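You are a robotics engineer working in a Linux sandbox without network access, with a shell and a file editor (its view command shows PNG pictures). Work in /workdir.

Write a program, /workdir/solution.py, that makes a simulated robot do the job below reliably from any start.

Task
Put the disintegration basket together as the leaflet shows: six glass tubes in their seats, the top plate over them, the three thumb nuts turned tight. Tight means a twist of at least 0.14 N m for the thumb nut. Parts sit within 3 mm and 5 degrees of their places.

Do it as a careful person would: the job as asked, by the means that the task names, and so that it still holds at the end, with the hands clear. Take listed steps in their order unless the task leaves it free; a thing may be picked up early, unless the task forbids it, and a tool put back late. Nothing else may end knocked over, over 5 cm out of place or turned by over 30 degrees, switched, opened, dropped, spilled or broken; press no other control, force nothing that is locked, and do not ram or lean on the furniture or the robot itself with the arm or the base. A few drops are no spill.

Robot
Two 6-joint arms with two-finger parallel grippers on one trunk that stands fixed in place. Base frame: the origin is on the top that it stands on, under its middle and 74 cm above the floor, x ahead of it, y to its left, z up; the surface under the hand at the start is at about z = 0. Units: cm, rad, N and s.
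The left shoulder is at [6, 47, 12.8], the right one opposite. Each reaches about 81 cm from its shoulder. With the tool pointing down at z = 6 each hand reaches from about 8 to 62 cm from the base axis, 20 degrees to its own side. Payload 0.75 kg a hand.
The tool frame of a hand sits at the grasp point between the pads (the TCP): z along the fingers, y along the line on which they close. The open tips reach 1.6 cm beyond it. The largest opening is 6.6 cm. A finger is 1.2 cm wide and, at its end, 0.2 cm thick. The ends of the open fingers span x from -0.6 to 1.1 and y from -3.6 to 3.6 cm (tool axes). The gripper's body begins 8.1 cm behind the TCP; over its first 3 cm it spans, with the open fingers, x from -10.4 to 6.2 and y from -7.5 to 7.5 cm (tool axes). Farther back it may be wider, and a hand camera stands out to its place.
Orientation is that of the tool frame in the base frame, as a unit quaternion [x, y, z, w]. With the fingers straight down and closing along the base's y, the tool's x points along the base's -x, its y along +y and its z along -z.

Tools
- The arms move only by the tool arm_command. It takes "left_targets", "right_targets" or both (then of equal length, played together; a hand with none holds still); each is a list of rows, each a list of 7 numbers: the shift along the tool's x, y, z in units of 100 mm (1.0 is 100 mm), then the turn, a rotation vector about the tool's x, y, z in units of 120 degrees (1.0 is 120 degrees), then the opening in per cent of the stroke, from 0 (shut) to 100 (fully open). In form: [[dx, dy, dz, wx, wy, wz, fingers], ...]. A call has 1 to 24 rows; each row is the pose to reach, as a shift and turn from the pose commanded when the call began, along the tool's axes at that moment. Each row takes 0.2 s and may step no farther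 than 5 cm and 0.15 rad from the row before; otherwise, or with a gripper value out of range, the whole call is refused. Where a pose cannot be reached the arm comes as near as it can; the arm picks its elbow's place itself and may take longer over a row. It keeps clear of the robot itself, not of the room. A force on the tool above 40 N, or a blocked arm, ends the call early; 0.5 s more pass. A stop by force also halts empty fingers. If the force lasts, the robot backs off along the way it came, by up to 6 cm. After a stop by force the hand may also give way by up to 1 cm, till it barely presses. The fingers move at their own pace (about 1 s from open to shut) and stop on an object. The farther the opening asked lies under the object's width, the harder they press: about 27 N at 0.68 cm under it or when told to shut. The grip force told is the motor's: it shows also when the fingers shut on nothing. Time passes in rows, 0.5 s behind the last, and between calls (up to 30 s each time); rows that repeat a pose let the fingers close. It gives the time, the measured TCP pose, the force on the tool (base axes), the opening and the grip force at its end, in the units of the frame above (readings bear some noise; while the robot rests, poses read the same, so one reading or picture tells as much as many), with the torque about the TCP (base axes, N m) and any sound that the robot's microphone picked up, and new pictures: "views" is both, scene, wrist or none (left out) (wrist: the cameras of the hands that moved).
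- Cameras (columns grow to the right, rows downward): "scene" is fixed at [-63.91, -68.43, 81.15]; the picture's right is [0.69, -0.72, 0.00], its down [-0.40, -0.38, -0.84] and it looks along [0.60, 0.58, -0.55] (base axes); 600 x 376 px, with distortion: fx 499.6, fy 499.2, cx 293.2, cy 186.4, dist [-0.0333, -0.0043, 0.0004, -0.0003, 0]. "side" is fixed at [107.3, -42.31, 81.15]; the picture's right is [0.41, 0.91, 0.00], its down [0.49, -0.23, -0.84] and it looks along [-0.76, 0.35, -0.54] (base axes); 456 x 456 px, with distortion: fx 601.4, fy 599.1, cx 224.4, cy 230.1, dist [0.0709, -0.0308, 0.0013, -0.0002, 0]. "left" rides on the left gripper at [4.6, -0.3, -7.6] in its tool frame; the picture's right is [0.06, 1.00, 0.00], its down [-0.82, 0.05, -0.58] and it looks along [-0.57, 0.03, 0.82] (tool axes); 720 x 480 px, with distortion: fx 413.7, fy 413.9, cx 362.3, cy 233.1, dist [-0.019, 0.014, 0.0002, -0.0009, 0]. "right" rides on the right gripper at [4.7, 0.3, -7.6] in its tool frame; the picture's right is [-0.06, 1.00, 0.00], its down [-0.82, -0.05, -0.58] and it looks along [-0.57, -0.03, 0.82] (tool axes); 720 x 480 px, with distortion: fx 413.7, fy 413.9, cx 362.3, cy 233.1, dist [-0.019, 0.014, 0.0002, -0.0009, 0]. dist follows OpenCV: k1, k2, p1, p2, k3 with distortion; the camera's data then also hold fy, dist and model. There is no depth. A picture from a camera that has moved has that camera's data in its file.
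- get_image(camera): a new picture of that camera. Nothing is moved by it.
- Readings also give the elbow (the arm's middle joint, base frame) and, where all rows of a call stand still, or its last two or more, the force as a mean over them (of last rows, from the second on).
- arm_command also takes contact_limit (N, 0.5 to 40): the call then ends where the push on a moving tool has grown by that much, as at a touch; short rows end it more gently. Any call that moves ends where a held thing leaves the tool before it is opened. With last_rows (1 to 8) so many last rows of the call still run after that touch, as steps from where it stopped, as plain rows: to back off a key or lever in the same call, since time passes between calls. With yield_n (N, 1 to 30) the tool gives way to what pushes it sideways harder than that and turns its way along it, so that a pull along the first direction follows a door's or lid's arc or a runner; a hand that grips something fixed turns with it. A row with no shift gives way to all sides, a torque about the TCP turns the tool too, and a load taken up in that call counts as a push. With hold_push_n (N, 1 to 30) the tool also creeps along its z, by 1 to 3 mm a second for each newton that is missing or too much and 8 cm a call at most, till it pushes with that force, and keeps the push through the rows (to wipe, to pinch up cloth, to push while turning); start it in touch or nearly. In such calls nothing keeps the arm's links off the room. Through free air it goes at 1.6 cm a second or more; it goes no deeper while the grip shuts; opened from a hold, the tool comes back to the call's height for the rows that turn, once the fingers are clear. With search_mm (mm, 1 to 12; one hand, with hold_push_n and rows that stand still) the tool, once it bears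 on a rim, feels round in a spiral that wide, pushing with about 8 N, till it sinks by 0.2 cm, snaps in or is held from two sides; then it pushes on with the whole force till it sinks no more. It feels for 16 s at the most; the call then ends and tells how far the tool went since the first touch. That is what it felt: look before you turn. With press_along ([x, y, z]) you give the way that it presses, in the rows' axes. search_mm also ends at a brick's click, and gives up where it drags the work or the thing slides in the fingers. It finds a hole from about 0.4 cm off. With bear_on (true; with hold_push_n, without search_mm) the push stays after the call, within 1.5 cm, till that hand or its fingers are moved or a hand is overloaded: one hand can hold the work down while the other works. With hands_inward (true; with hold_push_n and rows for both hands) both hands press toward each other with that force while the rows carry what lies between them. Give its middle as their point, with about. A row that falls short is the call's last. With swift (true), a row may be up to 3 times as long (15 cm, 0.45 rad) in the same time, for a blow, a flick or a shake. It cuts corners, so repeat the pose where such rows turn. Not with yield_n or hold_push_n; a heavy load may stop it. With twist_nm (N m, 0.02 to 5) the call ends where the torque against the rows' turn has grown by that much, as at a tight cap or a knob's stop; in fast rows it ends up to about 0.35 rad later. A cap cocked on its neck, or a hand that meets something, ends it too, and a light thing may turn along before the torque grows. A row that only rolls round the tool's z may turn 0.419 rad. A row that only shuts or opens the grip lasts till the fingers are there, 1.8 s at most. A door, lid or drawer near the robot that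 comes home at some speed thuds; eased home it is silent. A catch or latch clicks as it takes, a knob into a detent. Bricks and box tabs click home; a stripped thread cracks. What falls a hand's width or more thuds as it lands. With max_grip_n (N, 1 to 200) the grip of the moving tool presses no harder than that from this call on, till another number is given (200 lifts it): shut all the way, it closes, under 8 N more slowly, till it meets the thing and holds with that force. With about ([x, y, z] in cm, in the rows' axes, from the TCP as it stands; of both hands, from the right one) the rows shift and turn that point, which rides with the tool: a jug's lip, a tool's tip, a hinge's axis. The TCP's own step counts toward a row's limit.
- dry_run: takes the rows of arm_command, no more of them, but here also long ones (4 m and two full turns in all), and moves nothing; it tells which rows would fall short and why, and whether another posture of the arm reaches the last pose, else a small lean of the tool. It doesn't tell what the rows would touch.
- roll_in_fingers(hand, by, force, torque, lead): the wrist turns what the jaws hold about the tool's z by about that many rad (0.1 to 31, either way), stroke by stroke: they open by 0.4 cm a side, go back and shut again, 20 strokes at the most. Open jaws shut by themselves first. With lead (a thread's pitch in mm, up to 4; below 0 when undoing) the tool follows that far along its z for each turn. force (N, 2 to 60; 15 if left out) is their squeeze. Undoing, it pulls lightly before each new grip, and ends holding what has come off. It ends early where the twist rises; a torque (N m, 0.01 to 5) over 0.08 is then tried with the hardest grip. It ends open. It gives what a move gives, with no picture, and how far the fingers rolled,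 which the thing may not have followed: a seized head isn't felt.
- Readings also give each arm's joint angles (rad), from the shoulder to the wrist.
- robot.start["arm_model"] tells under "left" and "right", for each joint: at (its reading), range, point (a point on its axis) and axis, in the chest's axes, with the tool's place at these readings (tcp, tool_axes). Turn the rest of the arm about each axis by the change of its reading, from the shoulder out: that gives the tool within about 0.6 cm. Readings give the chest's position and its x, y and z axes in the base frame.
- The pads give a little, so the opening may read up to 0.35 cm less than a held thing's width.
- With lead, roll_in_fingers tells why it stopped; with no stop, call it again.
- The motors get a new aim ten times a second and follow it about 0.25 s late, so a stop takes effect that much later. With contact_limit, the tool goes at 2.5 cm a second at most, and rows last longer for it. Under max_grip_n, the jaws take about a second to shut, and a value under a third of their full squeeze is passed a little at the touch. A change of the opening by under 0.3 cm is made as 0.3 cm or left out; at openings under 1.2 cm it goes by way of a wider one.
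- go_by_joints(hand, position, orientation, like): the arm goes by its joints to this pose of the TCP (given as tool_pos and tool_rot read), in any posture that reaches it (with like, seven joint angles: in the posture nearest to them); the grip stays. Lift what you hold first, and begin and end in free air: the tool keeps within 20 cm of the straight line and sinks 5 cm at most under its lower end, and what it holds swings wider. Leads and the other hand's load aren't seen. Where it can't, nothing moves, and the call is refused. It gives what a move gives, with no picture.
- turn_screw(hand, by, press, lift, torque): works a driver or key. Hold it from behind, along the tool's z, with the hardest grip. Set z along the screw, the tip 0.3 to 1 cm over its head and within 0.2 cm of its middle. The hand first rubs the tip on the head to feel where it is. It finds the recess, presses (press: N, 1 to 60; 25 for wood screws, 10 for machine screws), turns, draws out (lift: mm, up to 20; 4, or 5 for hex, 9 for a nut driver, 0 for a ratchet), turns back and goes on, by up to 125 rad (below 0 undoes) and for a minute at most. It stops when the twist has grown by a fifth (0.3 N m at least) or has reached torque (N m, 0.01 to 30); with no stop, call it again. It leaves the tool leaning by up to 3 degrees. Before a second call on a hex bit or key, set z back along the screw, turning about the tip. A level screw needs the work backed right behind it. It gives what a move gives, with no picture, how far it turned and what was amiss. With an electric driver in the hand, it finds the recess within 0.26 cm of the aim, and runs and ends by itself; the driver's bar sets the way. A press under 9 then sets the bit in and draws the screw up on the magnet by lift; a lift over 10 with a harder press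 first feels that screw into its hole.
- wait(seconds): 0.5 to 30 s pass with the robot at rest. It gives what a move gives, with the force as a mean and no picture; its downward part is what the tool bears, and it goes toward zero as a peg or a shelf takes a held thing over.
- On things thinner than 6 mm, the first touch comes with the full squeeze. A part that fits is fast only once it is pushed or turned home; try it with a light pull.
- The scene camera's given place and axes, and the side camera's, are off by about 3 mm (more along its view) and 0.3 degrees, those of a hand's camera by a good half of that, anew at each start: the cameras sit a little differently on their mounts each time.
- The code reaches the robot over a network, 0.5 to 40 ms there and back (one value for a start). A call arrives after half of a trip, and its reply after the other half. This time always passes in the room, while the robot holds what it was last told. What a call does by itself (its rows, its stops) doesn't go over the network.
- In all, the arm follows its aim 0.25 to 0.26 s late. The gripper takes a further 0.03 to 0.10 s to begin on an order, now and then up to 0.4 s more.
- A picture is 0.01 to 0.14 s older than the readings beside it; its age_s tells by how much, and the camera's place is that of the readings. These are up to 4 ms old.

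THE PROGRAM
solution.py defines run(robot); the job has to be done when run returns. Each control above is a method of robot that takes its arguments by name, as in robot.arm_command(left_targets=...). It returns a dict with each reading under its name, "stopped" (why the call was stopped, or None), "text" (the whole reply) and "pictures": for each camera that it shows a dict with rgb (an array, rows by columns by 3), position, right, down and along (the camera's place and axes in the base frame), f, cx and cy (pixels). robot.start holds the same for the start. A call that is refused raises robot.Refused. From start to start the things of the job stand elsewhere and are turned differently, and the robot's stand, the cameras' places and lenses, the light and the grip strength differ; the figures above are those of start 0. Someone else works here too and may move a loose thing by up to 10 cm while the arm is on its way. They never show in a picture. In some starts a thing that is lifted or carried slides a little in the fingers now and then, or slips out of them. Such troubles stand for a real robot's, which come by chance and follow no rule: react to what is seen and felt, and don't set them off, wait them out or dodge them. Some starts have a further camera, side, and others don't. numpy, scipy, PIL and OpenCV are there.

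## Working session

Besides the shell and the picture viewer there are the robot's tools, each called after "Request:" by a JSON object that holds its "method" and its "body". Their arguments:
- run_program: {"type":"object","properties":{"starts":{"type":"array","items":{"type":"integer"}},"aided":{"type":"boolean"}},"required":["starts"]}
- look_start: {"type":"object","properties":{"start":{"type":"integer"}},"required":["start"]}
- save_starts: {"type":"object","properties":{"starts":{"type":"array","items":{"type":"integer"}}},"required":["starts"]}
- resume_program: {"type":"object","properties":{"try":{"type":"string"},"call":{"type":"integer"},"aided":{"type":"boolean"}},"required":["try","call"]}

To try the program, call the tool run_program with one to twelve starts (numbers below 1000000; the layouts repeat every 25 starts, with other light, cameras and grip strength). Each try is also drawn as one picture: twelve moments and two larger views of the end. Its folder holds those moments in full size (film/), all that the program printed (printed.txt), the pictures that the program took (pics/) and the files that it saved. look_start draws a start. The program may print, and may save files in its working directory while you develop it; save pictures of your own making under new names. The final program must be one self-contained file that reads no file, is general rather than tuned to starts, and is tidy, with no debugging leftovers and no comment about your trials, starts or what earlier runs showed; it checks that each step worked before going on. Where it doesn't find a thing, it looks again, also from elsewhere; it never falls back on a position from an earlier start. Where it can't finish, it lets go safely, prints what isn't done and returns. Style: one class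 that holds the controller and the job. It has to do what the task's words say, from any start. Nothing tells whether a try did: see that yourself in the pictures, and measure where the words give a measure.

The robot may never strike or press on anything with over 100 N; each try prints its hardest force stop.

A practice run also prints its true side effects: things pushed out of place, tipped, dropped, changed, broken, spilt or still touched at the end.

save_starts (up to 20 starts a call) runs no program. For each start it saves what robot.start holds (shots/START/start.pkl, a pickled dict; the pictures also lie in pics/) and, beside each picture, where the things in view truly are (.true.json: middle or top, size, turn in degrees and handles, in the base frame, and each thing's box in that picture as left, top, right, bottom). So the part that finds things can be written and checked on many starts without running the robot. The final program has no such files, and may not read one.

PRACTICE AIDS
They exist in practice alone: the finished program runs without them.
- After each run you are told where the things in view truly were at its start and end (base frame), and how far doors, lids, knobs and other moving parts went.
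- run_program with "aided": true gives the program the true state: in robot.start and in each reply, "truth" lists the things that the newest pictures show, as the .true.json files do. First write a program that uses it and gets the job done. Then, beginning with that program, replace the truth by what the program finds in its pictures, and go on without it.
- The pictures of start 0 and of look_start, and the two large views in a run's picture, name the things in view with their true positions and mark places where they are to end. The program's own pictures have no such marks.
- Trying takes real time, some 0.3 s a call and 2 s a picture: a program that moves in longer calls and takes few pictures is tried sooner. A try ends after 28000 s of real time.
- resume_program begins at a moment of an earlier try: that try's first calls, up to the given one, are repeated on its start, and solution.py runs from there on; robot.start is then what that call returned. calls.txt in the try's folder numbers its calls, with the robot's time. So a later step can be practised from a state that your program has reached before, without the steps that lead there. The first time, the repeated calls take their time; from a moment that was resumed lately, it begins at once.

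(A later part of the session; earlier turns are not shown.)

```bash
cd /workdir; cat > /tmp/tab.py <<'E'
import json,glob,pickle
for s in range(25):
    st=pickle.load(open(f'shots/{s}/start.pkl','rb'))
    th={}
    print('START',s,list(st['pictures']),st['left_tool_pos'],st['right_tool_pos'],st['chest position'], st['pictures']['scene']['position'],st['pictures']['scene']['f'],st['pictures']['scene']['rgb'].shape,st['pictures']['left']['f'],st['pictures']['left']['rgb'].shape)
    for f in glob.glob(f'shots/{s}/pics/*.true.json'):
        for t in json.load(open(f))['things']:
            th[(t['name'],tuple(t['centre']))]=t
    for k in sorted(th):
        t=th[k]; print('   ',t['name'],t['centre'],'yaw',t['yaw'],'tilt',t['tilt'], t['size'] if 'hold' in t['name'] or 'frame' in t['name'] else '')
E
python3 /tmp/tab.py
```

```text
START 0 ['scene', 'right', 'left', 'side'] [31.65, 27.36, 32.4] [35.14, -2.75, 21.58] [0.0, -0.01, 12.82] [-63.91 -68.43  81.15] 499.6 (376, 600, 3) 413.7 (480, 720, 3)
    basket frame [18.9, 6.1, 4.6] yaw 51.0 tilt 0 [9.2, 9.2, 9.2]
    basket leaflet [49.1, -0.2, 13.3] yaw -101.0 tilt 0 
    basket top plate [24.5, -13.9, 3.2] yaw 163.0 tilt 0 
    basket tube [10.4, 35.1, 3.9] yaw -117.0 tilt 0 
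    basket tube [14.8, 23.9, 4.7] yaw 28.0 tilt 0 
    basket tube [16.6, 14.1, 1.8] yaw 180.0 tilt 81 
    basket tube [17.6, 31.0, 4.7] yaw 21.0 tilt 0 
    basket tube [19.8, 24.6, 4.7] yaw -4.0 tilt 0 
    basket tube [23.9, 25.4, 4.7] yaw -173.0 tilt 0 
    basket tube holder [20.0, 28.5, 1.0] yaw -90.0 tilt 0 [17.0, 12.0, 2.0]
    thumb nut [8.4, -31.9, 0.6] yaw 158.0 tilt 0 
    thumb nut [15.5, -21.3, 1.4] yaw -13.0 tilt 0 
    thumb nut [22.5, -31.0, 1.0] yaw 174.0 tilt 90 
    top plate holder [20.0, -20.5, 0.4] yaw -90.0 tilt 0 [19.0, 12.8, 0.8]
START 1 ['scene', 'right', 'left', 'side'] [31.52, 27.52, 30.39] [28.9, 0.73, 21.64] [-0.0, 0.01, 12.8] [-33.8   55.86  72.21] 468.6 (376, 600, 3) 413.7 (480, 720, 3)
    basket frame [23.5, 9.5, 4.6] yaw 28.0 tilt 0 [9.2, 9.2, 9.2]
    basket leaflet [43.3, -0.3, 13.3] yaw -93.0 tilt 0 
    basket top plate [18.1, -11.4, 3.2] yaw -55.0 tilt 0 
    basket tube [12.0, 32.9, 1.7] yaw 49.0 tilt 83 
    basket tube [15.4, 28.8, 4.7] yaw 45.0 tilt 0 
    basket tube [15.9, 14.2, 1.2] yaw 1.0 tilt 90 
    basket tube [21.4, 34.1, 4.7] yaw -126.0 tilt 0 
    basket tube [31.2, 31.4, 1.3] yaw -87.0 tilt 90 
    basket tube [31.3, 38.5, 1.2] yaw -72.0 tilt 90 
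    basket tube holder [20.4, 28.6, 1.0] yaw -89.0 tilt 0 [17.0, 12.0, 2.0]
    thumb nut [14.2, -31.1, 0.6] yaw -164.0 tilt 0 
    thumb nut [18.2, -26.6, 1.4] yaw -82.0 tilt 0 
    thumb nut [21.2, -22.2, 1.4] yaw -82.0 tilt 0 
    top plate holder [16.8, -19.3, 0.4] yaw -82.0 tilt 0 [19.0, 12.8, 0.8]
START 2 ['scene', 'right', 'left', 'side'] [28.75, 20.67, 30.91] [28.81, -1.15, 21.58] [0.02, -0.0, 12.79] [-34.18  56.77  79.9 ] 499.6 (376, 600, 3) 413.7 (480, 720, 3)
    basket frame [21.0, 4.1, 4.6] yaw 137.0 tilt 0 [9.2, 9.2, 9.2]
    basket leaflet [46.2, 6.4, 13.3] yaw -78.0 tilt 0 
    basket top plate [18.5, -14.2, 3.2] yaw 16.0 tilt 0 
    basket tube [13.1, 18.3, 3.9] yaw 135.0 tilt 0 
    basket tube [14.5, 35.3, 4.7] yaw -123.0 tilt 0 
    basket tube [18.0, 28.5, 4.7] yaw -90.0 tilt 0 
    basket tube [21.1, 17.9, 3.9] yaw -31.0 tilt 0 
    basket tube [29.7, 40.5, 1.2] yaw -44.0 tilt 90 
    basket tube [31.5, 36.0, 1.2] yaw 96.0 tilt 90 
    basket tube holder [20.0, 28.5, 1.0] yaw -90.0 tilt 0 [17.0, 12.0, 2.0]
    thumb nut [9.8, -26.4, 0.6] yaw -84.0 tilt 0 
    thumb nut [23.2, -24.3, 1.4] yaw -71.0 tilt 0 
    thumb nut [23.5, -28.8, 1.4] yaw -157.0 tilt 0 
    top plate holder [18.3, -22.3, 0.4] yaw -71.0 tilt 0 [19.0, 12.8, 0.8]
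START 3 ['scene', 'right', 'left', 'side'] [32.72, 13.09, 21.79] [32.91, -12.6, 24.66] [-0.01, 0.0, 12.8] [-42.74 -51.82 116.15] 499.6 (376, 600, 3) 413.7 (480, 720, 3)
    basket frame [19.6, -3.2, 4.6] yaw 69.0 tilt 0 [9.2, 9.2, 9.2]
    basket leaflet [43.8, 1.7, 13.3] yaw -104.0 tilt 0 
    basket top plate [18.6, -21.1, 3.2] yaw -83.0 tilt 0 
    basket tube [9.2, 33.1, 3.9] yaw -176.0 tilt 0 
    basket tube [12.3, 20.0, 4.7] yaw 2.0 tilt 0 
    basket tube [13.5, 15.1, 3.9] yaw 3.0 tilt 0 
    basket tube [13.9, 28.8, 4.7] yaw -149.0 tilt 0 
    basket tube [18.2, 21.9, 4.7] yaw -73.0 tilt 0 
    basket tube [21.7, 14.9, 3.9] yaw 108.0 tilt 0 
    basket tube holder [18.0, 27.2, 1.0] yaw -91.0 tilt 0 [17.0, 12.0, 2.0]
    thumb nut [9.0, -28.6, 1.4] yaw 36.0 tilt 0 
    thumb nut [9.6, -17.4, 1.4] yaw -44.0 tilt 0 
    thumb nut [19.3, -34.7, 1.4] yaw -52.0 tilt 0 
    top plate holder [15.3, -26.0, 0.4] yaw -91.0 tilt 0 [19.0, 12.8, 0.8]
START 4 ['scene', 'right', 'left', 'side'] [38.88, 32.91, 25.63] [33.93, -9.68, 21.67] [0.01, -0.01, 12.82] [-19.18 -63.18  78.76] 379.3 (376, 600, 3) 413.7 (480, 720, 3)
    basket frame [21.5, 2.0, 4.6] yaw -98.0 tilt 0 [9.2, 9.2, 9.2]
    basket leaflet [39.9, -2.4, 13.3] yaw -91.0 tilt 0 
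    basket top plate [16.1, -18.5, 3.2] yaw 36.0 tilt 0 
    basket tube [3.1, 32.7, 3.9] yaw -149.0 tilt 0 
    basket tube [5.3, 12.7, 1.3] yaw 104.0 tilt 90 
    basket tube [8.3, 23.1, 4.7] yaw 78.0 tilt 0 
    basket tube [14.7, 34.3, 3.9] yaw -19.0 tilt 0 
    basket tube [19.9, 34.4, 3.9] yaw 99.0 tilt 0 
    basket tube [20.9, 9.7, 1.9] yaw -135.0 tilt 80 
    basket tube holder [14.3, 22.4, 1.0] yaw -79.0 tilt 0 [17.0, 12.0, 2.0]
    label tape roll [59.0, 49.0, 1.0] yaw -90.0 tilt 0 
    thumb nut [1.6, -34.0, 0.6] yaw -168.0 tilt 0 
    thumb nut [17.0, -28.8, 1.4] yaw -121.0 tilt 0 
    thumb nut [18.3, -32.7, 1.4] yaw -85.0 tilt 0 
    top plate holder [17.3, -25.3, 0.4] yaw -85.0 tilt 0 [19.0, 12.8, 0.8]
START 5 ['scene', 'right', 'left', 'side'] [34.87, 40.18, 31.9] [35.21, -2.89, 21.6] [-0.01, 0.01, 12.78] [-36.32 -42.38  79.67] 384.4 (376, 600, 3) 413.7 (480, 720, 3)
    basket frame [23.4, 9.4, 4.6] yaw 9.0 tilt 0 [9.2, 9.2, 9.2]
    basket leaflet [45.0, 7.5, 13.3] yaw -99.0 tilt 0 
    basket top plate [22.6, -11.8, 3.2] yaw -94.0 tilt 0 
    basket tube [8.4, 28.3, 1.2] yaw -86.0 tilt 90 
    basket tube [8.7, 34.3, 3.9] yaw 3.0 tilt 0 
    basket tube [20.2, 26.7, 4.7] yaw -80.0 tilt 0 
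    basket tube [21.7, 18.4, 3.9] yaw -9.0 tilt 0 
    basket tube [22.8, 31.7, 4.7] yaw -134.0 tilt 0 
    basket tube [23.2, 38.6, 3.9] yaw 110.0 tilt 0 
    basket tube holder [20.0, 28.5, 1.0] yaw -90.0 tilt 0 [17.0, 12.0, 2.0]
    label tape roll [64.0, 54.0, 1.0] yaw -90.0 tilt 0 
    thumb nut [10.7, -34.4, 0.6] yaw 105.0 tilt 0 
    thumb nut [13.2, -19.0, 1.4] yaw 102.0 tilt 0 
    thumb nut [21.2, -23.7, 1.4] yaw -97.0 tilt 0 
    top plate holder [17.7, -19.8, 0.4] yaw -97.0 tilt 0 [19.0, 12.8, 0.8]
START 6 ['scene', 'right', 'left', 'side'] [31.35, 16.29, 28.94] [33.42, -11.26, 21.71] [-0.01, 0.0, 12.81] [-27.55 -34.61  88.3 ] 429.5 (376, 600, 3) 413.7 (480, 720, 3)
    basket frame [15.1, 5.2, 4.6] yaw -17.0 tilt 0 [9.2, 9.2, 9.2]
    basket leaflet [43.8, 1.8, 13.3] yaw -108.0 tilt 0 
    basket top plate [13.8, -18.8, 3.2] yaw -60.0 tilt 0 
    basket tube [3.4, 17.7, 1.2] yaw 90.0 tilt 90 
    basket tube [4.3, 26.8, 3.9] yaw -127.0 tilt 0 
    basket tube [13.1, 18.0, 4.7] yaw -93.0 tilt 0 
    basket tube [17.2, 22.4, 4.7] yaw -117.0 tilt 0 
    basket tube [18.1, 36.4, 1.2] yaw -4.0 tilt 90 
    basket tube [18.7, 17.7, 4.7] yaw -93.0 tilt 0 
    basket tube holder [15.4, 23.7, 1.0] yaw -93.0 tilt 0 [17.0, 12.0, 2.0]
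    thumb nut [5.3, -30.6, 0.6] yaw -127.0 tilt 180 
    thumb nut [14.9, -36.4, 0.6] yaw 82.0 tilt 0 
    thumb nut [19.4, -32.6, 1.4] yaw -87.0 tilt 0 
    top plate holder [15.0, -25.5, 0.4] yaw -90.0 tilt 0 [19.0, 12.8, 0.8]
START 7 ['scene', 'right', 'left', 'side'] [30.76, 28.37, 33.76] [28.62, -3.49, 23.96] [-0.01, -0.01, 12.8] [-23.66 -89.91  93.08] 499.6 (376, 600, 3) 413.7 (480, 720, 3)
    basket frame [17.5, 10.3, 4.6] yaw 93.0 tilt 0 [9.2, 9.2, 9.2]
    basket leaflet [43.3, 11.1, 13.3] yaw -84.0 tilt 0 
    basket top plate [26.9, -18.1, 3.2] yaw -88.0 tilt 0 
    basket tube [15.2, 18.3, 3.9] yaw -162.0 tilt 0 
    basket tube [17.0, 26.7, 4.7] yaw -42.0 tilt 0 
    basket tube [17.5, 38.3, 3.9] yaw 176.0 tilt 0 
    basket tube [25.2, 17.8, 3.9] yaw 85.0 tilt 0 
    basket tube [25.7, 30.3, 4.7] yaw -124.0 tilt 0 
    basket tube [26.9, 39.2, 3.9] yaw -146.0 tilt 0 
    basket tube holder [20.0, 28.5, 1.0] yaw -90.0 tilt 0 [17.0, 12.0, 2.0]
    thumb nut [7.8, -28.5, 0.6] yaw -35.0 tilt 0 
    thumb nut [11.5, -13.5, 0.6] yaw 25.0 tilt 0 
    thumb nut [24.7, -29.7, 1.4] yaw -1.0 tilt 0 
    top plate holder [20.9, -24.3, 0.4] yaw -97.0 tilt 0 [19.0, 12.8, 0.8]
START 8 ['scene', 'right', 'left', 'side'] [37.23, 18.81, 21.77] [27.95, -7.21, 25.55] [-0.0, -0.0, 12.8] [ 80.48 -44.57  62.31] 499.6 (376, 600, 3) 413.7 (480, 720, 3)
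    basket frame [14.7, 4.3, 4.6] yaw -130.0 tilt 0 [9.2, 9.2, 9.2]
    basket leaflet [47.4, 5.5, 13.3] yaw -108.0 tilt 0 
    basket top plate [22.3, -17.7, 3.2] yaw -63.0 tilt 0 
    basket tube [8.6, 27.5, 1.2] yaw -88.0 tilt 90 
    basket tube [15.6, 18.0, 4.7] yaw -36.0 tilt 0 
    basket tube [19.2, 26.1, 4.7] yaw -57.0 tilt 0 
    basket tube [23.6, 23.5, 4.7] yaw -90.0 tilt 0 
    basket tube [23.7, 10.1, 1.3] yaw 178.0 tilt 90 
    basket tube [25.3, 34.3, 3.9] yaw -87.0 tilt 0 
    basket tube holder [20.0, 23.5, 1.0] yaw -90.0 tilt 0 [17.0, 12.0, 2.0]
    thumb nut [17.1, -39.4, 0.6] yaw -4.0 tilt 0 
    thumb nut [19.6, -27.5, 1.4] yaw -65.0 tilt 0 
    thumb nut [21.2, -32.3, 1.4] yaw 160.0 tilt 0 
    top plate holder [20.6, -24.2, 0.4] yaw -100.0 tilt 0 [19.0, 12.8, 0.8]
START 9 ['scene', 'right', 'left', 'side'] [34.07, 9.16, 21.68] [30.3, -18.08, 24.87] [-0.01, 0.0, 12.8] [-35.24 -51.6   70.61] 487.3 (376, 600, 3) 413.7 (480, 720, 3)
    basket frame [25.0, -1.0, 4.6] yaw 107.0 tilt 0 [9.2, 9.2, 9.2]
    basket leaflet [44.5, -3.9, 13.3] yaw -93.0 tilt 0 
    basket top plate [25.2, -21.0, 3.2] yaw 26.0 tilt 0 
    basket tube [8.6, 20.4, 1.3] yaw 90.0 tilt 90 
    basket tube [8.7, 29.3, 3.9] yaw 51.0 tilt 0 
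    basket tube [18.0, 12.7, 4.7] yaw -90.0 tilt 0 
    basket tube [21.4, 18.5, 4.7] yaw -120.0 tilt 0 
    basket tube [23.2, 8.4, 3.9] yaw -127.0 tilt 0 
    basket tube [31.4, 26.0, 1.2] yaw -88.0 tilt 90 
    basket tube holder [20.0, 18.5, 1.0] yaw -90.0 tilt 0 [17.0, 12.0, 2.0]
    thumb nut [16.6, -26.8, 1.4] yaw 146.0 tilt 0 
    thumb nut [17.0, -37.5, 1.4] yaw 100.0 tilt 0 
    thumb nut [23.3, -38.1, 1.4] yaw -49.0 tilt 0 
    top plate holder [20.8, -29.8, 0.4] yaw -83.0 tilt 0 [19.0, 12.8, 0.8]
START 10 ['scene', 'right', 'left', 'side'] [28.79, 1.82, 21.65] [29.75, -19.01, 28.36] [-0.01, -0.0, 12.8] [-33.36  49.48  74.03] 437.4 (376, 600, 3) 413.7 (480, 720, 3)
    basket frame [24.9, -6.5, 4.6] yaw -12.0 tilt 0 [9.2, 9.2, 9.2]
    basket leaflet [44.0, -10.9, 13.3] yaw -95.0 tilt 0 
    basket top plate [24.5, -19.4, 3.1] yaw -103.0 tilt 9 
    basket tube [8.1, 31.9, 3.9] yaw -178.0 tilt 0 
    basket tube [15.7, 8.1, 3.9] yaw 142.0 tilt 0 
    basket tube [21.9, 17.3, 4.7] yaw -85.0 tilt 0 
    basket tube [23.6, 25.1, 4.7] yaw -93.0 tilt 0 
    basket tube [25.2, 8.3, 3.9] yaw -36.0 tilt 0 
    basket tube [28.9, 32.1, 1.3] yaw -9.0 tilt 90 
    basket tube holder [19.7, 19.5, 1.0] yaw -93.0 tilt 0 [17.0, 12.0, 2.0]
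    thumb nut [18.4, -37.7, 1.0] yaw -154.0 tilt 90 
    thumb nut [18.7, -41.2, 0.6] yaw -6.0 tilt 0 
    thumb nut [35.3, -36.0, 0.6] yaw -137.0 tilt 0 
    top plate holder [19.4, -25.7, 0.4] yaw -68.0 tilt 0 [19.0, 12.8, 0.8]
START 11 ['scene', 'right', 'left', 'side'] [33.96, 9.36, 21.66] [41.86, -31.94, 21.78] [0.0, 0.01, 12.78] [-22.13 -49.91  83.57] 394.7 (376, 600, 3) 413.7 (480, 720, 3)
    basket frame [24.3, -7.2, 4.6] yaw 33.0 tilt 0 [9.2, 9.2, 9.2]
    basket leaflet [43.5, -11.4, 13.3] yaw -94.0 tilt 0 
    basket top plate [17.2, -24.9, 3.2] yaw 171.0 tilt 0 
    basket tube [9.3, 18.1, 1.2] yaw -88.0 tilt 90 
    basket tube [13.7, 32.5, 3.9] yaw 142.0 tilt 0 
    basket tube [14.0, 9.0, 3.9] yaw -18.0 tilt 0 
    basket tube [23.5, 18.7, 4.7] yaw 87.0 tilt 0 
    basket tube [27.0, 8.1, 3.9] yaw 50.0 tilt 0 
    basket tube [29.5, 31.6, 1.3] yaw 132.0 tilt 90 
    basket tube holder [20.5, 20.7, 1.0] yaw -90.0 tilt 0 [17.0, 12.0, 2.0]
    lens wipe box [64.0, -56.0, 3.5] yaw -97.0 tilt 0 
    thumb nut [10.8, -33.7, 0.6] yaw -167.0 tilt 0 
    thumb nut [23.7, -39.7, 1.4] yaw -27.0 tilt 0 
    thumb nut [26.1, -34.1, 1.4] yaw 152.0 tilt 0 
    top plate holder [20.0, -30.5, 0.4] yaw -90.0 tilt 0 [19.0, 12.8, 0.8]
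START 12 ['scene', 'right', 'left', 'side'] [34.96, 4.61, 21.53] [38.56, -23.22, 21.78] [0.01, 0.0, 12.79] [-60.31  74.64  82.88] 499.6 (376, 600, 3) 413.7 (480, 720, 3)
    basket frame [14.7, -4.6, 4.6] yaw -72.0 tilt 0 [9.2, 9.2, 9.2]
    basket leaflet [47.9, -12.6, 13.3] yaw -71.0 tilt 0 
    basket top plate [12.6, -28.9, 3.1] yaw 127.0 tilt 10 
    basket tube [8.3, 17.0, 1.3] yaw 94.0 tilt 90 
    basket tube [9.1, 25.3, 3.9] yaw 177.0 tilt 0 
    basket tube [14.3, 20.4, 4.7] yaw -43.0 tilt 0 
    basket tube [18.8, 32.7, 1.2] yaw 0.0 tilt 90 
    basket tube [23.6, 18.5, 4.7] yaw -90.0 tilt 0 
    basket tube [23.8, 7.6, 3.9] yaw 75.0 tilt 0 
    basket tube holder [20.0, 18.5, 1.0] yaw -90.0 tilt 0 [17.0, 12.0, 2.0]
    thumb nut [17.6, -39.9, 1.4] yaw 121.0 tilt 0 
    thumb nut [23.4, -28.0, 1.4] yaw 55.0 tilt 0 
    thumb nut [26.8, -36.8, 1.4] yaw 174.0 tilt 0 
    top plate holder [20.6, -31.3, 0.4] yaw -72.0 tilt 0 [19.0, 12.8, 0.8]
START 13 ['scene', 'right', 'left', 'side'] [32.92, 12.37, 21.74] [31.55, -15.77, 24.11] [-0.01, -0.02, 12.79] [-49.59 -67.88 101.55] 499.6 (376, 600, 3) 413.7 (480, 720, 3)
    basket frame [19.7, -2.7, 4.6] yaw -165.0 tilt 0 [9.2, 9.2, 9.2]
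    basket leaflet [41.6, -3.2, 13.3] yaw -96.0 tilt 0 
    basket top plate [10.9, -18.8, 3.2] yaw 177.0 tilt 0 
    basket tube [3.2, 31.0, 3.9] yaw -141.0 tilt 0 
    basket tube [10.7, 12.5, 3.9] yaw 58.0 tilt 0 
    basket tube [18.6, 17.8, 4.7] yaw 126.0 tilt 0 
    basket tube [18.6, 29.3, 4.7] yaw -90.0 tilt 0 
    basket tube [20.6, 34.4, 3.9] yaw -120.0 tilt 0 
    basket tube [21.3, 13.3, 3.9] yaw -164.0 tilt 0 
    basket tube holder [15.0, 23.5, 1.0] yaw -90.0 tilt 0 [17.0, 12.0, 2.0]
    thumb nut [8.2, -33.8, 1.4] yaw -69.0 tilt 0 
    thumb nut [14.4, -26.8, 1.4] yaw -134.0 tilt 0 
    thumb nut [17.8, -35.2, 1.4] yaw 57.0 tilt 0 
    top plate holder [14.0, -26.4, 0.4] yaw -89.0 tilt 0 [19.0, 12.8, 0.8]
START 14 ['scene', 'right', 'left', 'side'] [28.18, 21.44, 32.24] [34.82, -5.5, 21.62] [0.01, 0.0, 12.79] [-26.23  45.63  85.97] 497.8 (376, 600, 3) 413.7 (480, 720, 3)
    basket frame [20.9, 5.5, 4.6] yaw -111.0 tilt 0 [9.2, 9.2, 9.2]
    basket leaflet [46.2, 9.8, 13.3] yaw -79.0 tilt 0 
    basket top plate [21.6, -10.4, 3.2] yaw -56.0 tilt 0 
    basket tube [7.5, 34.1, 3.9] yaw 92.0 tilt 0 
    basket tube [18.2, 14.3, 1.2] yaw 178.0 tilt 90 
    basket tube [20.0, 34.1, 4.7] yaw 167.0 tilt 0 
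    basket tube [20.8, 39.3, 3.9] yaw -87.0 tilt 0 
    basket tube [23.6, 28.5, 4.7] yaw -90.0 tilt 0 
    basket tube [24.7, 17.9, 3.9] yaw -134.0 tilt 0 
    basket tube holder [20.0, 28.5, 1.0] yaw -90.0 tilt 0 [17.0, 12.0, 2.0]
    thumb nut [16.6, -31.5, 0.6] yaw -98.0 tilt 0 
    thumb nut [19.6, -29.6, 0.6] yaw -46.0 tilt 180 
    thumb nut [24.7, -26.7, 1.4] yaw 110.0 tilt 0 
    top plate holder [21.7, -18.0, 0.4] yaw -102.0 tilt 0 [19.0, 12.8, 0.8]
START 15 ['scene', 'right', 'left', 'side'] [31.88, 15.22, 26.21] [33.56, -10.87, 21.64] [0.02, 0.0, 12.8] [-45.1  -60.83 101.71] 499.6 (376, 600, 3) 413.7 (480, 720, 3)
    basket frame [16.9, 3.6, 4.6] yaw 100.0 tilt 0 [9.2, 9.2, 9.2]
    basket leaflet [47.7, -1.1, 13.3] yaw -99.0 tilt 0 
    basket top plate [18.0, -12.2, 3.2] yaw -6.0 tilt 0 
    basket tube [15.1, 24.2, 4.7] yaw -62.0 tilt 0 
    basket tube [15.9, 18.0, 3.9] yaw -106.0 tilt 0 
    basket tube [19.2, 32.1, 2.1] yaw 122.0 tilt 90 
    basket tube [23.0, 14.5, 1.2] yaw 177.0 tilt 90 
    basket tube [23.6, 25.7, 4.7] yaw 107.0 tilt 0 
    basket tube [25.7, 29.9, 2.0] yaw 70.0 tilt 90 
    basket tube holder [20.0, 28.5, 1.0] yaw -90.0 tilt 0 [17.0, 12.0, 2.0]
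    thumb nut [17.8, -34.4, 0.6] yaw 81.0 tilt 0 
    thumb nut [25.8, -18.5, 1.4] yaw -122.0 tilt 0 
    thumb nut [26.3, -30.8, 0.6] yaw -139.0 tilt 0 
    top plate holder [21.6, -17.8, 0.4] yaw -104.0 tilt 0 [19.0, 12.8, 0.8]
START 16 ['scene', 'right', 'left', 'side'] [34.75, 23.04, 21.81] [34.28, -8.26, 21.65] [-0.01, -0.01, 12.81] [-42.16  50.93  81.51] 499.6 (376, 600, 3) 413.7 (480, 720, 3)
    basket frame [21.9, 2.8, 4.6] yaw 91.0 tilt 0 [9.2, 9.2, 9.2]
    basket leaflet [46.9, -4.5, 13.3] yaw -77.0 tilt 0 
    basket top plate [23.5, -13.2, 3.2] yaw 109.0 tilt 0 
    basket tube [10.2, 33.3, 3.9] yaw 64.0 tilt 0 
    basket tube [16.3, 26.5, 4.7] yaw -31.0 tilt 0 
    basket tube [18.0, 17.8, 3.9] yaw -89.0 tilt 0 
    basket tube [21.0, 36.1, 4.7] yaw 90.0 tilt 0 
    basket tube [23.7, 19.0, 3.9] yaw 149.0 tilt 0 
    basket tube [29.5, 42.9, 1.3] yaw -178.0 tilt 90 
    basket tube holder [21.6, 29.1, 1.0] yaw -88.0 tilt 0 [17.0, 12.0, 2.0]
    thumb nut [6.8, -23.9, 0.6] yaw 4.0 tilt 0 
    thumb nut [13.9, -18.8, 1.4] yaw -27.0 tilt 0 
    thumb nut [23.8, -29.1, 1.4] yaw -130.0 tilt 0 
    top plate holder [20.0, -20.5, 0.4] yaw -90.0 tilt 0 [19.0, 12.8, 0.8]
START 17 ['scene', 'right', 'left', 'side'] [30.54, 17.76, 26.36] [33.91, -9.51, 21.7] [0.02, -0.01, 12.79] [-36.16  51.23  73.01] 499.6 (376, 600, 3) 413.7 (480, 720, 3)
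    basket frame [14.9, 1.4, 4.6] yaw -151.0 tilt 0 [9.2, 9.2, 9.2]
    basket leaflet [40.9, 9.3, 13.3] yaw -94.0 tilt 0 
    basket top plate [21.5, -24.8, 3.2] yaw -97.0 tilt 0 
    basket tube [8.3, 20.6, 1.2] yaw 88.0 tilt 90 
    basket tube [18.0, 29.3, 4.7] yaw -90.0 tilt 0 
    basket tube [19.2, 34.1, 3.9] yaw -119.0 tilt 0 
    basket tube [24.6, 12.6, 3.9] yaw 120.0 tilt 0 
    basket tube [24.8, 25.5, 4.7] yaw -10.0 tilt 0 
    basket tube [29.4, 18.2, 2.7] yaw -39.0 tilt 66 
    basket tube holder [20.0, 23.5, 1.0] yaw -90.0 tilt 0 [17.0, 12.0, 2.0]
    thumb nut [7.5, -31.0, 0.6] yaw 78.0 tilt 0 
    thumb nut [20.2, -36.2, 1.4] yaw -97.0 tilt 0 
    thumb nut [25.6, -33.9, 1.4] yaw -82.0 tilt 0 
    top plate holder [20.7, -28.8, 0.4] yaw -97.0 tilt 0 [19.0, 12.8, 0.8]
START 18 ['scene', 'right', 'left', 'side'] [32.06, 14.74, 21.72] [32.75, -12.94, 21.79] [-0.0, 0.0, 12.8] [-30.96  61.34  65.9 ] 470.3 (376, 600, 3) 413.7 (480, 720, 3)
    basket frame [20.6, -0.5, 4.6] yaw -14.0 tilt 0 [9.2, 9.2, 9.2]
    basket leaflet [43.0, 6.1, 13.3] yaw -92.0 tilt 0 
    basket top plate [23.0, -19.0, 3.2] yaw 58.0 tilt 0 
    basket tube [8.2, 24.9, 1.3] yaw -86.0 tilt 90 
    basket tube [13.4, 34.4, 3.9] yaw 34.0 tilt 0 
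    basket tube [16.6, 15.2, 4.7] yaw -173.0 tilt 0 
    basket tube [20.2, 24.0, 4.7] yaw -152.0 tilt 0 
    basket tube [23.8, 13.0, 3.9] yaw -53.0 tilt 0 
    basket tube [29.9, 21.3, 1.2] yaw -90.0 tilt 90 
    basket tube holder [20.0, 23.5, 1.0] yaw -90.0 tilt 0 [17.0, 12.0, 2.0]
    thumb nut [10.1, -31.0, 0.6] yaw -5.0 tilt 0 
    thumb nut [21.6, -36.5, 0.6] yaw 63.0 tilt 0 
    thumb nut [23.8, -30.4, 1.4] yaw -140.0 tilt 0 
    top plate holder [21.2, -24.7, 0.4] yaw -88.0 tilt 0 [19.0, 12.8, 0.8]
START 19 ['scene', 'right', 'left', 'side'] [33.72, 24.72, 26.85] [33.9, -9.42, 21.68] [-0.01, -0.01, 12.8] [-42.03  54.79  62.4 ] 499.6 (376, 600, 3) 413.7 (480, 720, 3)
    basket frame [16.2, 5.6, 4.6] yaw 61.0 tilt 0 [9.2, 9.2, 9.2]
    basket leaflet [44.2, -2.1, 13.3] yaw -84.0 tilt 0 
    basket top plate [24.1, -13.5, 3.2] yaw -46.0 tilt 0 
    basket tube [8.3, 31.3, 3.9] yaw -25.0 tilt 0 
    basket tube [14.3, 26.2, 4.7] yaw -23.0 tilt 0 
    basket tube [15.1, 20.7, 4.7] yaw -57.0 tilt 0 
    basket tube [21.6, 27.6, 4.7] yaw 81.0 tilt 0 
    basket tube [25.3, 35.7, 4.7] yaw -87.0 tilt 0 
    basket tube [26.3, 17.9, 3.9] yaw 87.0 tilt 0 
    basket tube holder [20.0, 28.5, 1.0] yaw -90.0 tilt 0 [17.0, 12.0, 2.0]
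    thumb nut [14.2, -31.0, 1.4] yaw 23.0 tilt 0 
    thumb nut [24.2, -31.5, 1.4] yaw -74.0 tilt 0 
    thumb nut [24.8, -27.3, 1.4] yaw 107.0 tilt 0 
    top plate holder [19.6, -21.8, 0.4] yaw -92.0 tilt 0 [19.0, 12.8, 0.8]
START 20 ['scene', 'right', 'left', 'side'] [37.37, 18.44, 21.77] [28.31, -5.46, 24.64] [0.0, -0.0, 12.79] [-26.88 -64.4   65.63] 430.5 (376, 600, 3) 413.7 (480, 720, 3)
    basket frame [20.0, 2.4, 4.6] yaw 53.0 tilt 0 [9.2, 9.2, 9.2]
    basket leaflet [44.2, 4.0, 13.3] yaw -94.0 tilt 0 
    basket top plate [9.3, -15.5, 3.2] yaw -149.0 tilt 0 
    basket tube [2.3, 34.1, 3.9] yaw -66.0 tilt 0 
    basket tube [4.2, 22.0, 1.2] yaw -96.0 tilt 90 
    basket tube [11.2, 15.0, 4.7] yaw 3.0 tilt 0 
    basket tube [16.8, 18.5, 4.7] yaw 99.0 tilt 0 
    basket tube [16.8, 26.3, 4.7] yaw -92.0 tilt 0 
    basket tube [26.5, 22.9, 1.2] yaw -95.0 tilt 90 
    basket tube holder [15.1, 22.1, 1.0] yaw -95.0 tilt 0 [17.0, 12.0, 2.0]
    label tape roll [59.0, 49.0, 1.0] yaw -90.0 tilt 0 
    thumb nut [2.7, -29.2, 0.6] yaw 180.0 tilt 0 
    thumb nut [14.6, -36.3, 0.6] yaw -99.0 tilt 0 
    thumb nut [15.5, -28.8, 1.4] yaw -93.0 tilt 0 
    top plate holder [11.7, -25.1, 0.4] yaw -93.0 tilt 0 [19.0, 12.8, 0.8]
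START 21 ['scene', 'right', 'left', 'side'] [34.93, 4.67, 21.63] [27.16, -22.61, 31.07] [0.01, 0.0, 12.8] [-29.26 -57.33  71.74] 450.7 (376, 600, 3) 413.7 (480, 720, 3)
    basket frame [25.0, -9.6, 4.6] yaw -119.0 tilt 0 [9.2, 9.2, 9.2]
    basket leaflet [44.7, 2.7, 13.3] yaw -91.0 tilt 0 
    basket top plate [26.8, -23.7, 3.2] yaw 12.0 tilt 0 
    basket tube [9.9, 6.1, 1.3] yaw 123.0 tilt 90 
    basket tube [13.7, 31.7, 1.2] yaw -168.0 tilt 90 
    basket tube [18.0, 12.7, 4.7] yaw -90.0 tilt 0 
    basket tube [23.6, 18.5, 4.7] yaw -90.0 tilt 0 
    basket tube [30.9, 14.3, 1.3] yaw 90.0 tilt 90 
    basket tube [30.9, 29.4, 1.2] yaw -61.0 tilt 90 
    basket tube holder [20.0, 18.5, 1.0] yaw -90.0 tilt 0 [17.0, 12.0, 2.0]
    thumb nut [10.8, -33.9, 0.6] yaw -134.0 tilt 0 
    thumb nut [17.0, -27.7, 1.4] yaw -24.0 tilt 0 
    thumb nut [22.0, -36.7, 1.4] yaw -88.0 tilt 0 
    top plate holder [21.4, -29.3, 0.4] yaw -88.0 tilt 0 [19.0, 12.8, 0.8]
START 22 ['scene', 'right', 'left', 'side'] [37.43, 39.55, 29.47] [28.91, -0.0, 21.57] [-0.02, -0.01, 12.77] [-23.51  53.92  87.77] 474.3 (376, 600, 3) 413.7 (480, 720, 3)
    basket frame [14.4, 8.4, 4.6] yaw -113.0 tilt 0 [9.2, 9.2, 9.2]
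    basket leaflet [46.4, -6.6, 13.3] yaw -92.0 tilt 0 
    basket top plate [12.6, -16.4, 3.0] yaw -147.0 tilt 9 
    basket tube [8.8, 27.4, 1.2] yaw -88.0 tilt 90 
    basket tube [9.5, 32.3, 3.9] yaw -92.0 tilt 0 
    basket tube [14.6, 17.6, 3.9] yaw 169.0 tilt 0 
    basket tube [18.5, 30.6, 4.7] yaw -171.0 tilt 0 
    basket tube [23.6, 34.3, 4.7] yaw -90.0 tilt 0 
    basket tube [31.5, 27.1, 1.2] yaw 91.0 tilt 90 
    basket tube holder [20.0, 28.5, 1.0] yaw -90.0 tilt 0 [17.0, 12.0, 2.0]
    label tape roll [64.0, 54.0, 1.0] yaw -90.0 tilt 0 
    thumb nut [6.5, -29.5, 0.6] yaw -106.0 tilt 0 
    thumb nut [24.0, -24.0, 1.4] yaw -90.0 tilt 0 
    thumb nut [24.4, -18.5, 1.4] yaw -140.0 tilt 0 
    top plate holder [20.0, -20.5, 0.4] yaw -90.0 tilt 0 [19.0, 12.8, 0.8]
START 23 ['scene', 'right', 'left', 'side'] [37.39, 18.37, 21.69] [32.54, -13.59, 21.71] [0.01, 0.0, 12.81] [-24.92 -44.69  85.97] 384.1 (376, 600, 3) 413.7 (480, 720, 3)
    basket frame [15.6, -5.1, 4.6] yaw 20.0 tilt 0 [9.2, 9.2, 9.2]
    basket leaflet [39.0, 9.4, 13.3] yaw -91.0 tilt 0 
    basket top plate [19.8, -19.4, 3.2] yaw -28.0 tilt 0 
    basket tube [-8.9, 26.3, 1.3] yaw -180.0 tilt 90 
    basket tube [4.8, 21.4, 1.3] yaw -80.0 tilt 90 
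    basket tube [16.1, 17.9, 4.7] yaw -78.0 tilt 0 
    basket tube [18.6, 29.3, 4.7] yaw -90.0 tilt 0 
    basket tube [19.5, 12.5, 3.9] yaw 45.0 tilt 0 
    basket tube [20.9, 22.8, 4.7] yaw 85.0 tilt 0 
    basket tube holder [15.0, 23.5, 1.0] yaw -90.0 tilt 0 [17.0, 12.0, 2.0]
    label tape roll [59.0, 49.0, 1.0] yaw -90.0 tilt 0 
    thumb nut [1.7, -29.2, 0.6] yaw 130.0 tilt 0 
    thumb nut [10.4, -19.3, 1.4] yaw -119.0 tilt 0 
    thumb nut [15.4, -31.4, 1.4] yaw 36.0 tilt 0 
    top plate holder [15.1, -26.6, 0.4] yaw -93.0 tilt 0 [19.0, 12.8, 0.8]
START 24 ['scene', 'right', 'left', 'side'] [33.48, 25.09, 28.27] [28.65, -3.81, 21.61] [0.01, -0.01, 12.8] [-37.32 -45.75  75.37] 416.2 (376, 600, 3) 413.7 (480, 720, 3)
    basket frame [16.3, 2.7, 4.6] yaw -47.0 tilt 0 [9.2, 9.2, 9.2]
    basket leaflet [43.7, -4.9, 13.3] yaw -99.0 tilt 0 
    basket top plate [16.2, -15.8, 2.9] yaw -126.0 tilt 8 
    basket tube [-0.6, 33.8, 3.9] yaw 40.0 tilt 0 
    basket tube [17.1, 10.3, 1.9] yaw -2.0 tilt 80 
    basket tube [17.4, 33.6, 3.9] yaw 164.0 tilt 0 
    basket tube [20.2, 21.4, 4.7] yaw 54.0 tilt 0 
    basket tube [21.6, 33.5, 3.9] yaw -179.0 tilt 0 
    basket tube [22.7, 9.5, 1.2] yaw -157.0 tilt 90 
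    basket tube holder [15.0, 23.5, 1.0] yaw -90.0 tilt 0 [17.0, 12.0, 2.0]
    label tape roll [59.0, 49.0, 1.0] yaw -90.0 tilt 0 
    thumb nut [4.0, -30.2, 0.6] yaw 140.0 tilt 0 
    thumb nut [20.9, -25.6, 1.4] yaw -31.0 tilt 0 
    thumb nut [21.3, -32.4, 1.4] yaw 73.0 tilt 0 
    top plate holder [15.9, -27.0, 0.4] yaw -92.0 tilt 0 [19.0, 12.8, 0.8]
```

```bash
cd /workdir; mkdir -p dev v; cat > dev/mont.py <<'E'
import sys,cv2,numpy as np
def mont(files,out,cols=2,scale=1.0,crop=None,label=True):
    ims=[]
    for f in files:
        im=cv2.imread(f) if isinstance(f,str) else f
        if crop: im=im[crop[1]:crop[3],crop[0]:crop[2]]
        im=cv2.resize(im,None,fx=scale,fy=scale,interpolation=cv2.INTER_CUBIC if scale>1 else cv2.INTER_AREA)
        if label and isinstance(f,str): cv2.putText(im,f[-34:],(4,14),0,0.45,(0,255,255),1)
        ims.append(im)
    h=max(i.shape[0] for i in ims);w=max(i.shape[1] for i in ims)
    rows=(len(ims)+cols-1)//cols
    M=np.zeros((rows*h,cols*w,3),np.uint8)
    for k,i in enumerate(ims): M[k//cols*h:k//cols*h+i.shape[0],k%cols*w:k%cols*w+i.shape[1]]=i
    cv2.imwrite(out,M)
if __name__=='__main__':
    mont(sys.argv[4:],sys.argv[1],int(sys.argv[2]),float(sys.argv[3]))
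E
python3 dev/mont.py v/a.png 3 1 shots/{1,2,3,4,5,6,8,10,12}/pics/000_scene.png; python3 dev/mont.py v/b.png 1 3 shots/0/pics/000_side.png
```

```text
(no output)
```

View /workdir/v/a.png

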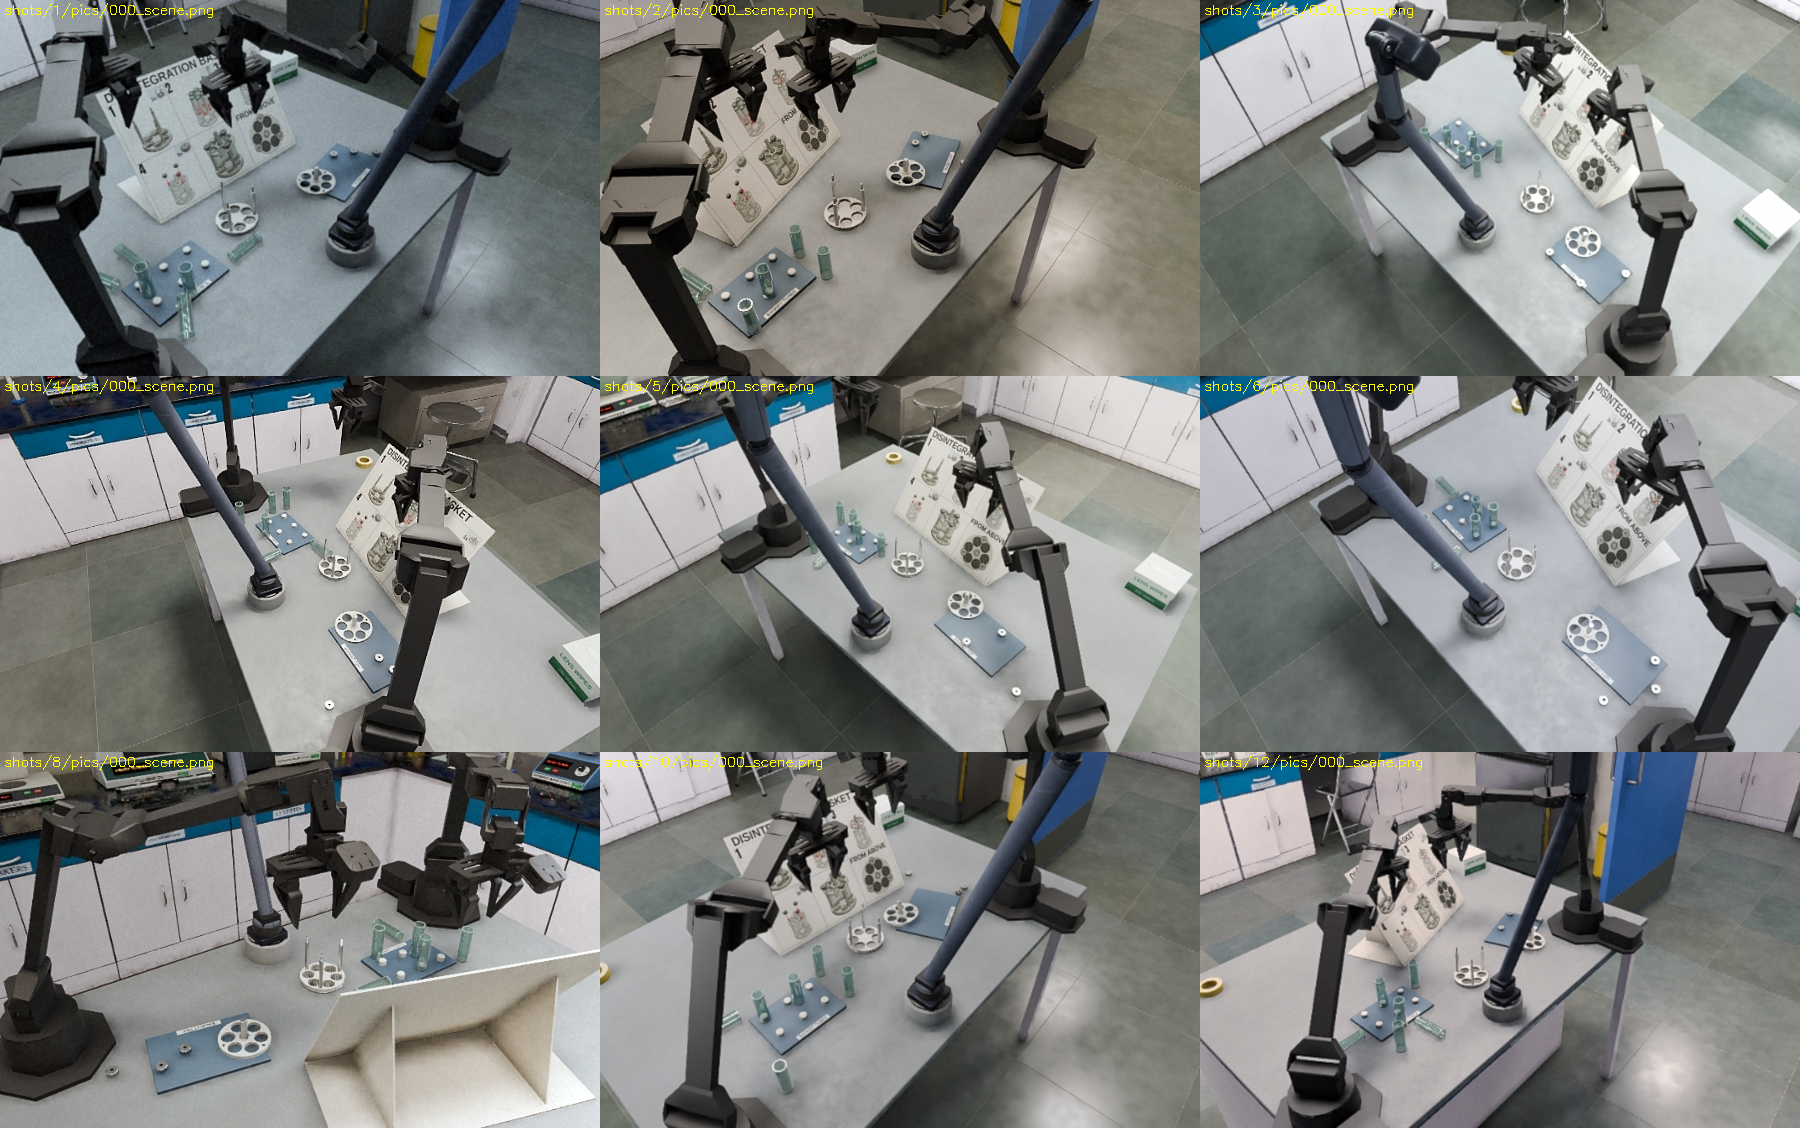

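View /workdir/v/b.png

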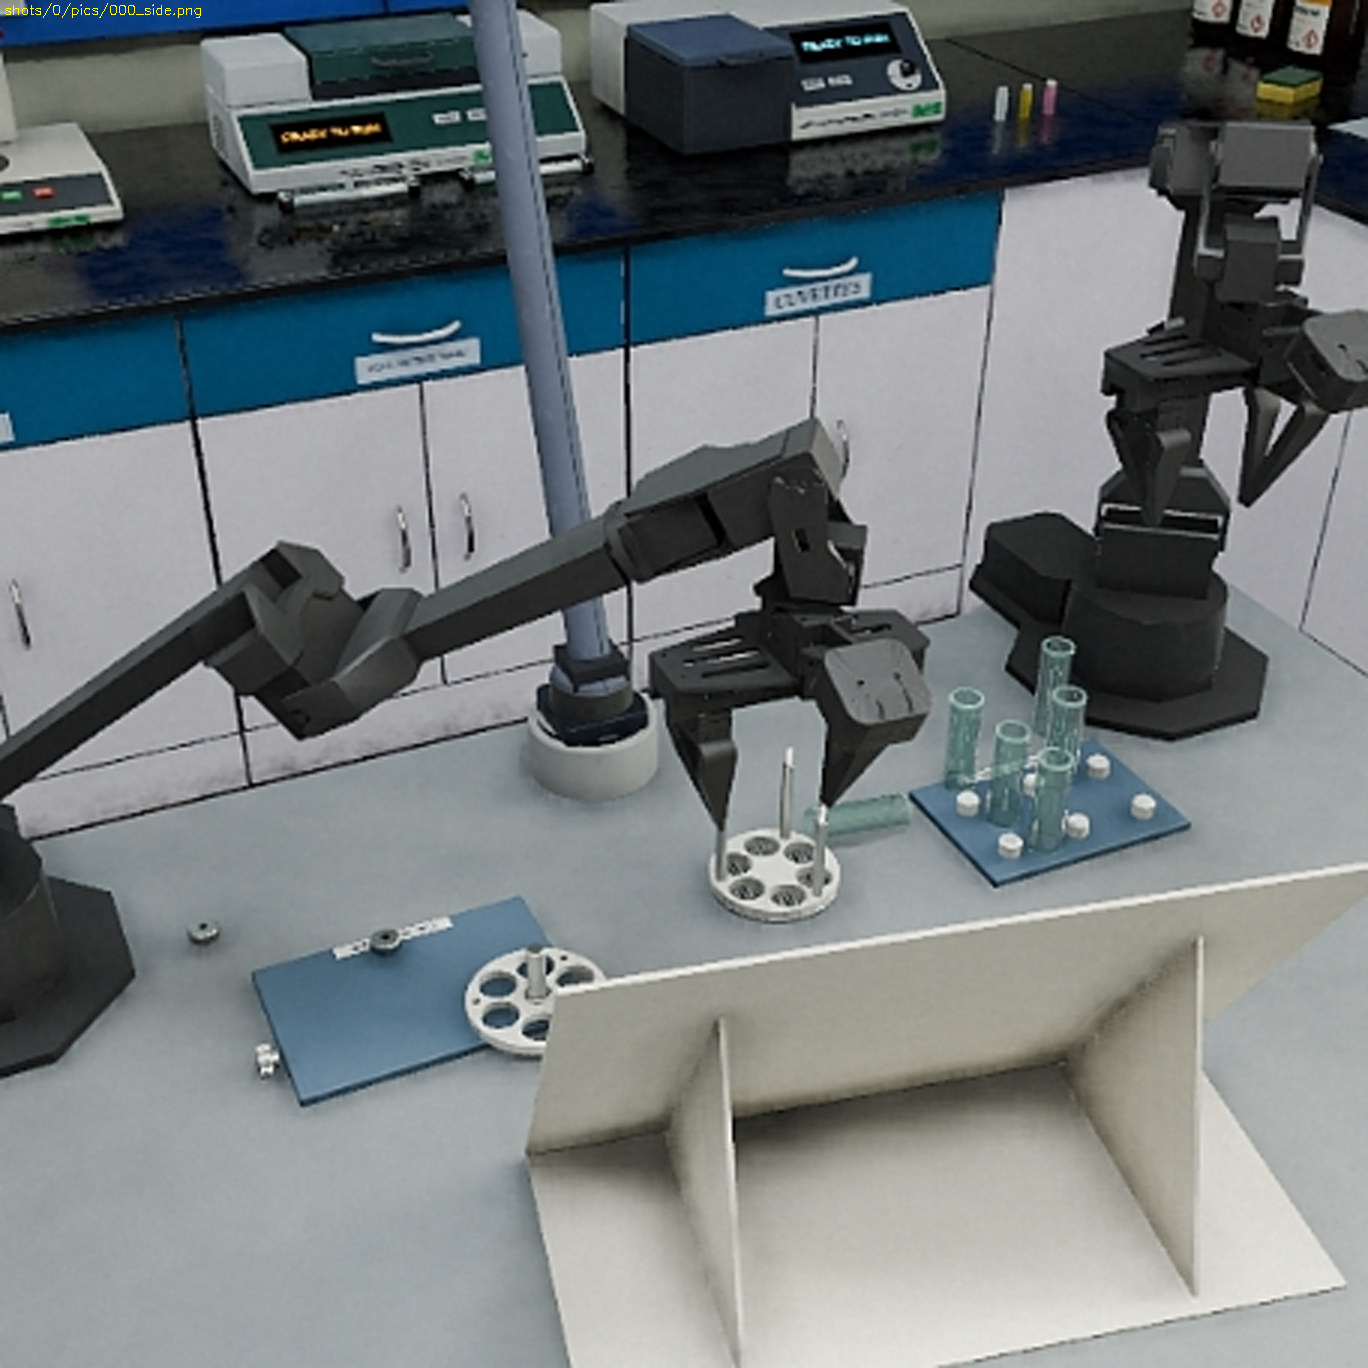

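```bash
cd /workdir; cat > solution.py <<'E'
import numpy as np, pickle, os, sys, time
from scipy.spatial.transform import Rotation as Rot

def down(yaw, pitch=0.0):
    # tool pointing down; camera looks toward heading yaw; pitch>0 makes the camera look more straight down
    return Rot.from_euler('z', yaw, degrees=True) * Rot.from_quat([0,1,0,0]) * Rot.from_euler('y', pitch, degrees=True)

def run(robot):
    print(os.getcwd(), os.listdir('.'), os.path.exists('/workdir/dev'), os.cpu_count(), sys.version)
    print([a for a in dir(robot) if not a.startswith('_')])
    print(robot.start.keys())
    log=[]
    def go(h,p,R):
        t=time.time()
        try:
            r=robot.go_by_joints(hand=h,position=[float(x) for x in p],orientation=[float(x) for x in R.as_quat()])
        except robot.Refused as e:
            print('refused',h,p,e); return
        print(h,p,'->',r[h+'_tool_pos'],np.degrees((Rot.from_quat(r[h+'_tool_rot'])*R.inv()).as_rotvec()).round(2),r[h+'_joint angles'],r[h+'_contact_force'],r['clock'],r['stopped'],round(time.time()-t,2))
        q=robot.get_image(camera=h)
        log.append((h,p,R.as_quat(),r,q))
        return r
    r=go('right',[24,-14,22],down(0,0))
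    print(r['text']); print(log[-1][4]['text']); print(log[-1][4].keys())
    go('right',[22,-1,20],down(0,-25))
    go('right',[22,-8,24],down(0,-25))
    go('right',[20,-16,12],down(60,10))
    go('right',[22,-16,10],down(60,-15))
    go('right',[15.5,-22,6],down(60,0))
    go('right',[22.5,-31,5],down(60,0))
    go('right',[22.5,-31,5],down(0,0))
    go('right',[8.4,-30,5],down(60,0))
    go('right',[20,-25,22],down(60,20))
    go('left',[20,25,22],down(-60,20))
    go('left',[18.9,8,18],down(-70,0))
    go('left',[18.9,7,13],down(-70,0))
    go('left',[18.9,3,13],down(-70,25))
    go('left',[18.9,12,13],down(-70,-15))
    go('left',[20,25,13],down(-70,0))
    go('left',[20,25,25],down(-70,0))
    pickle.dump(log,open('log.pkl','wb'))
E
```

```text
(no output)
```

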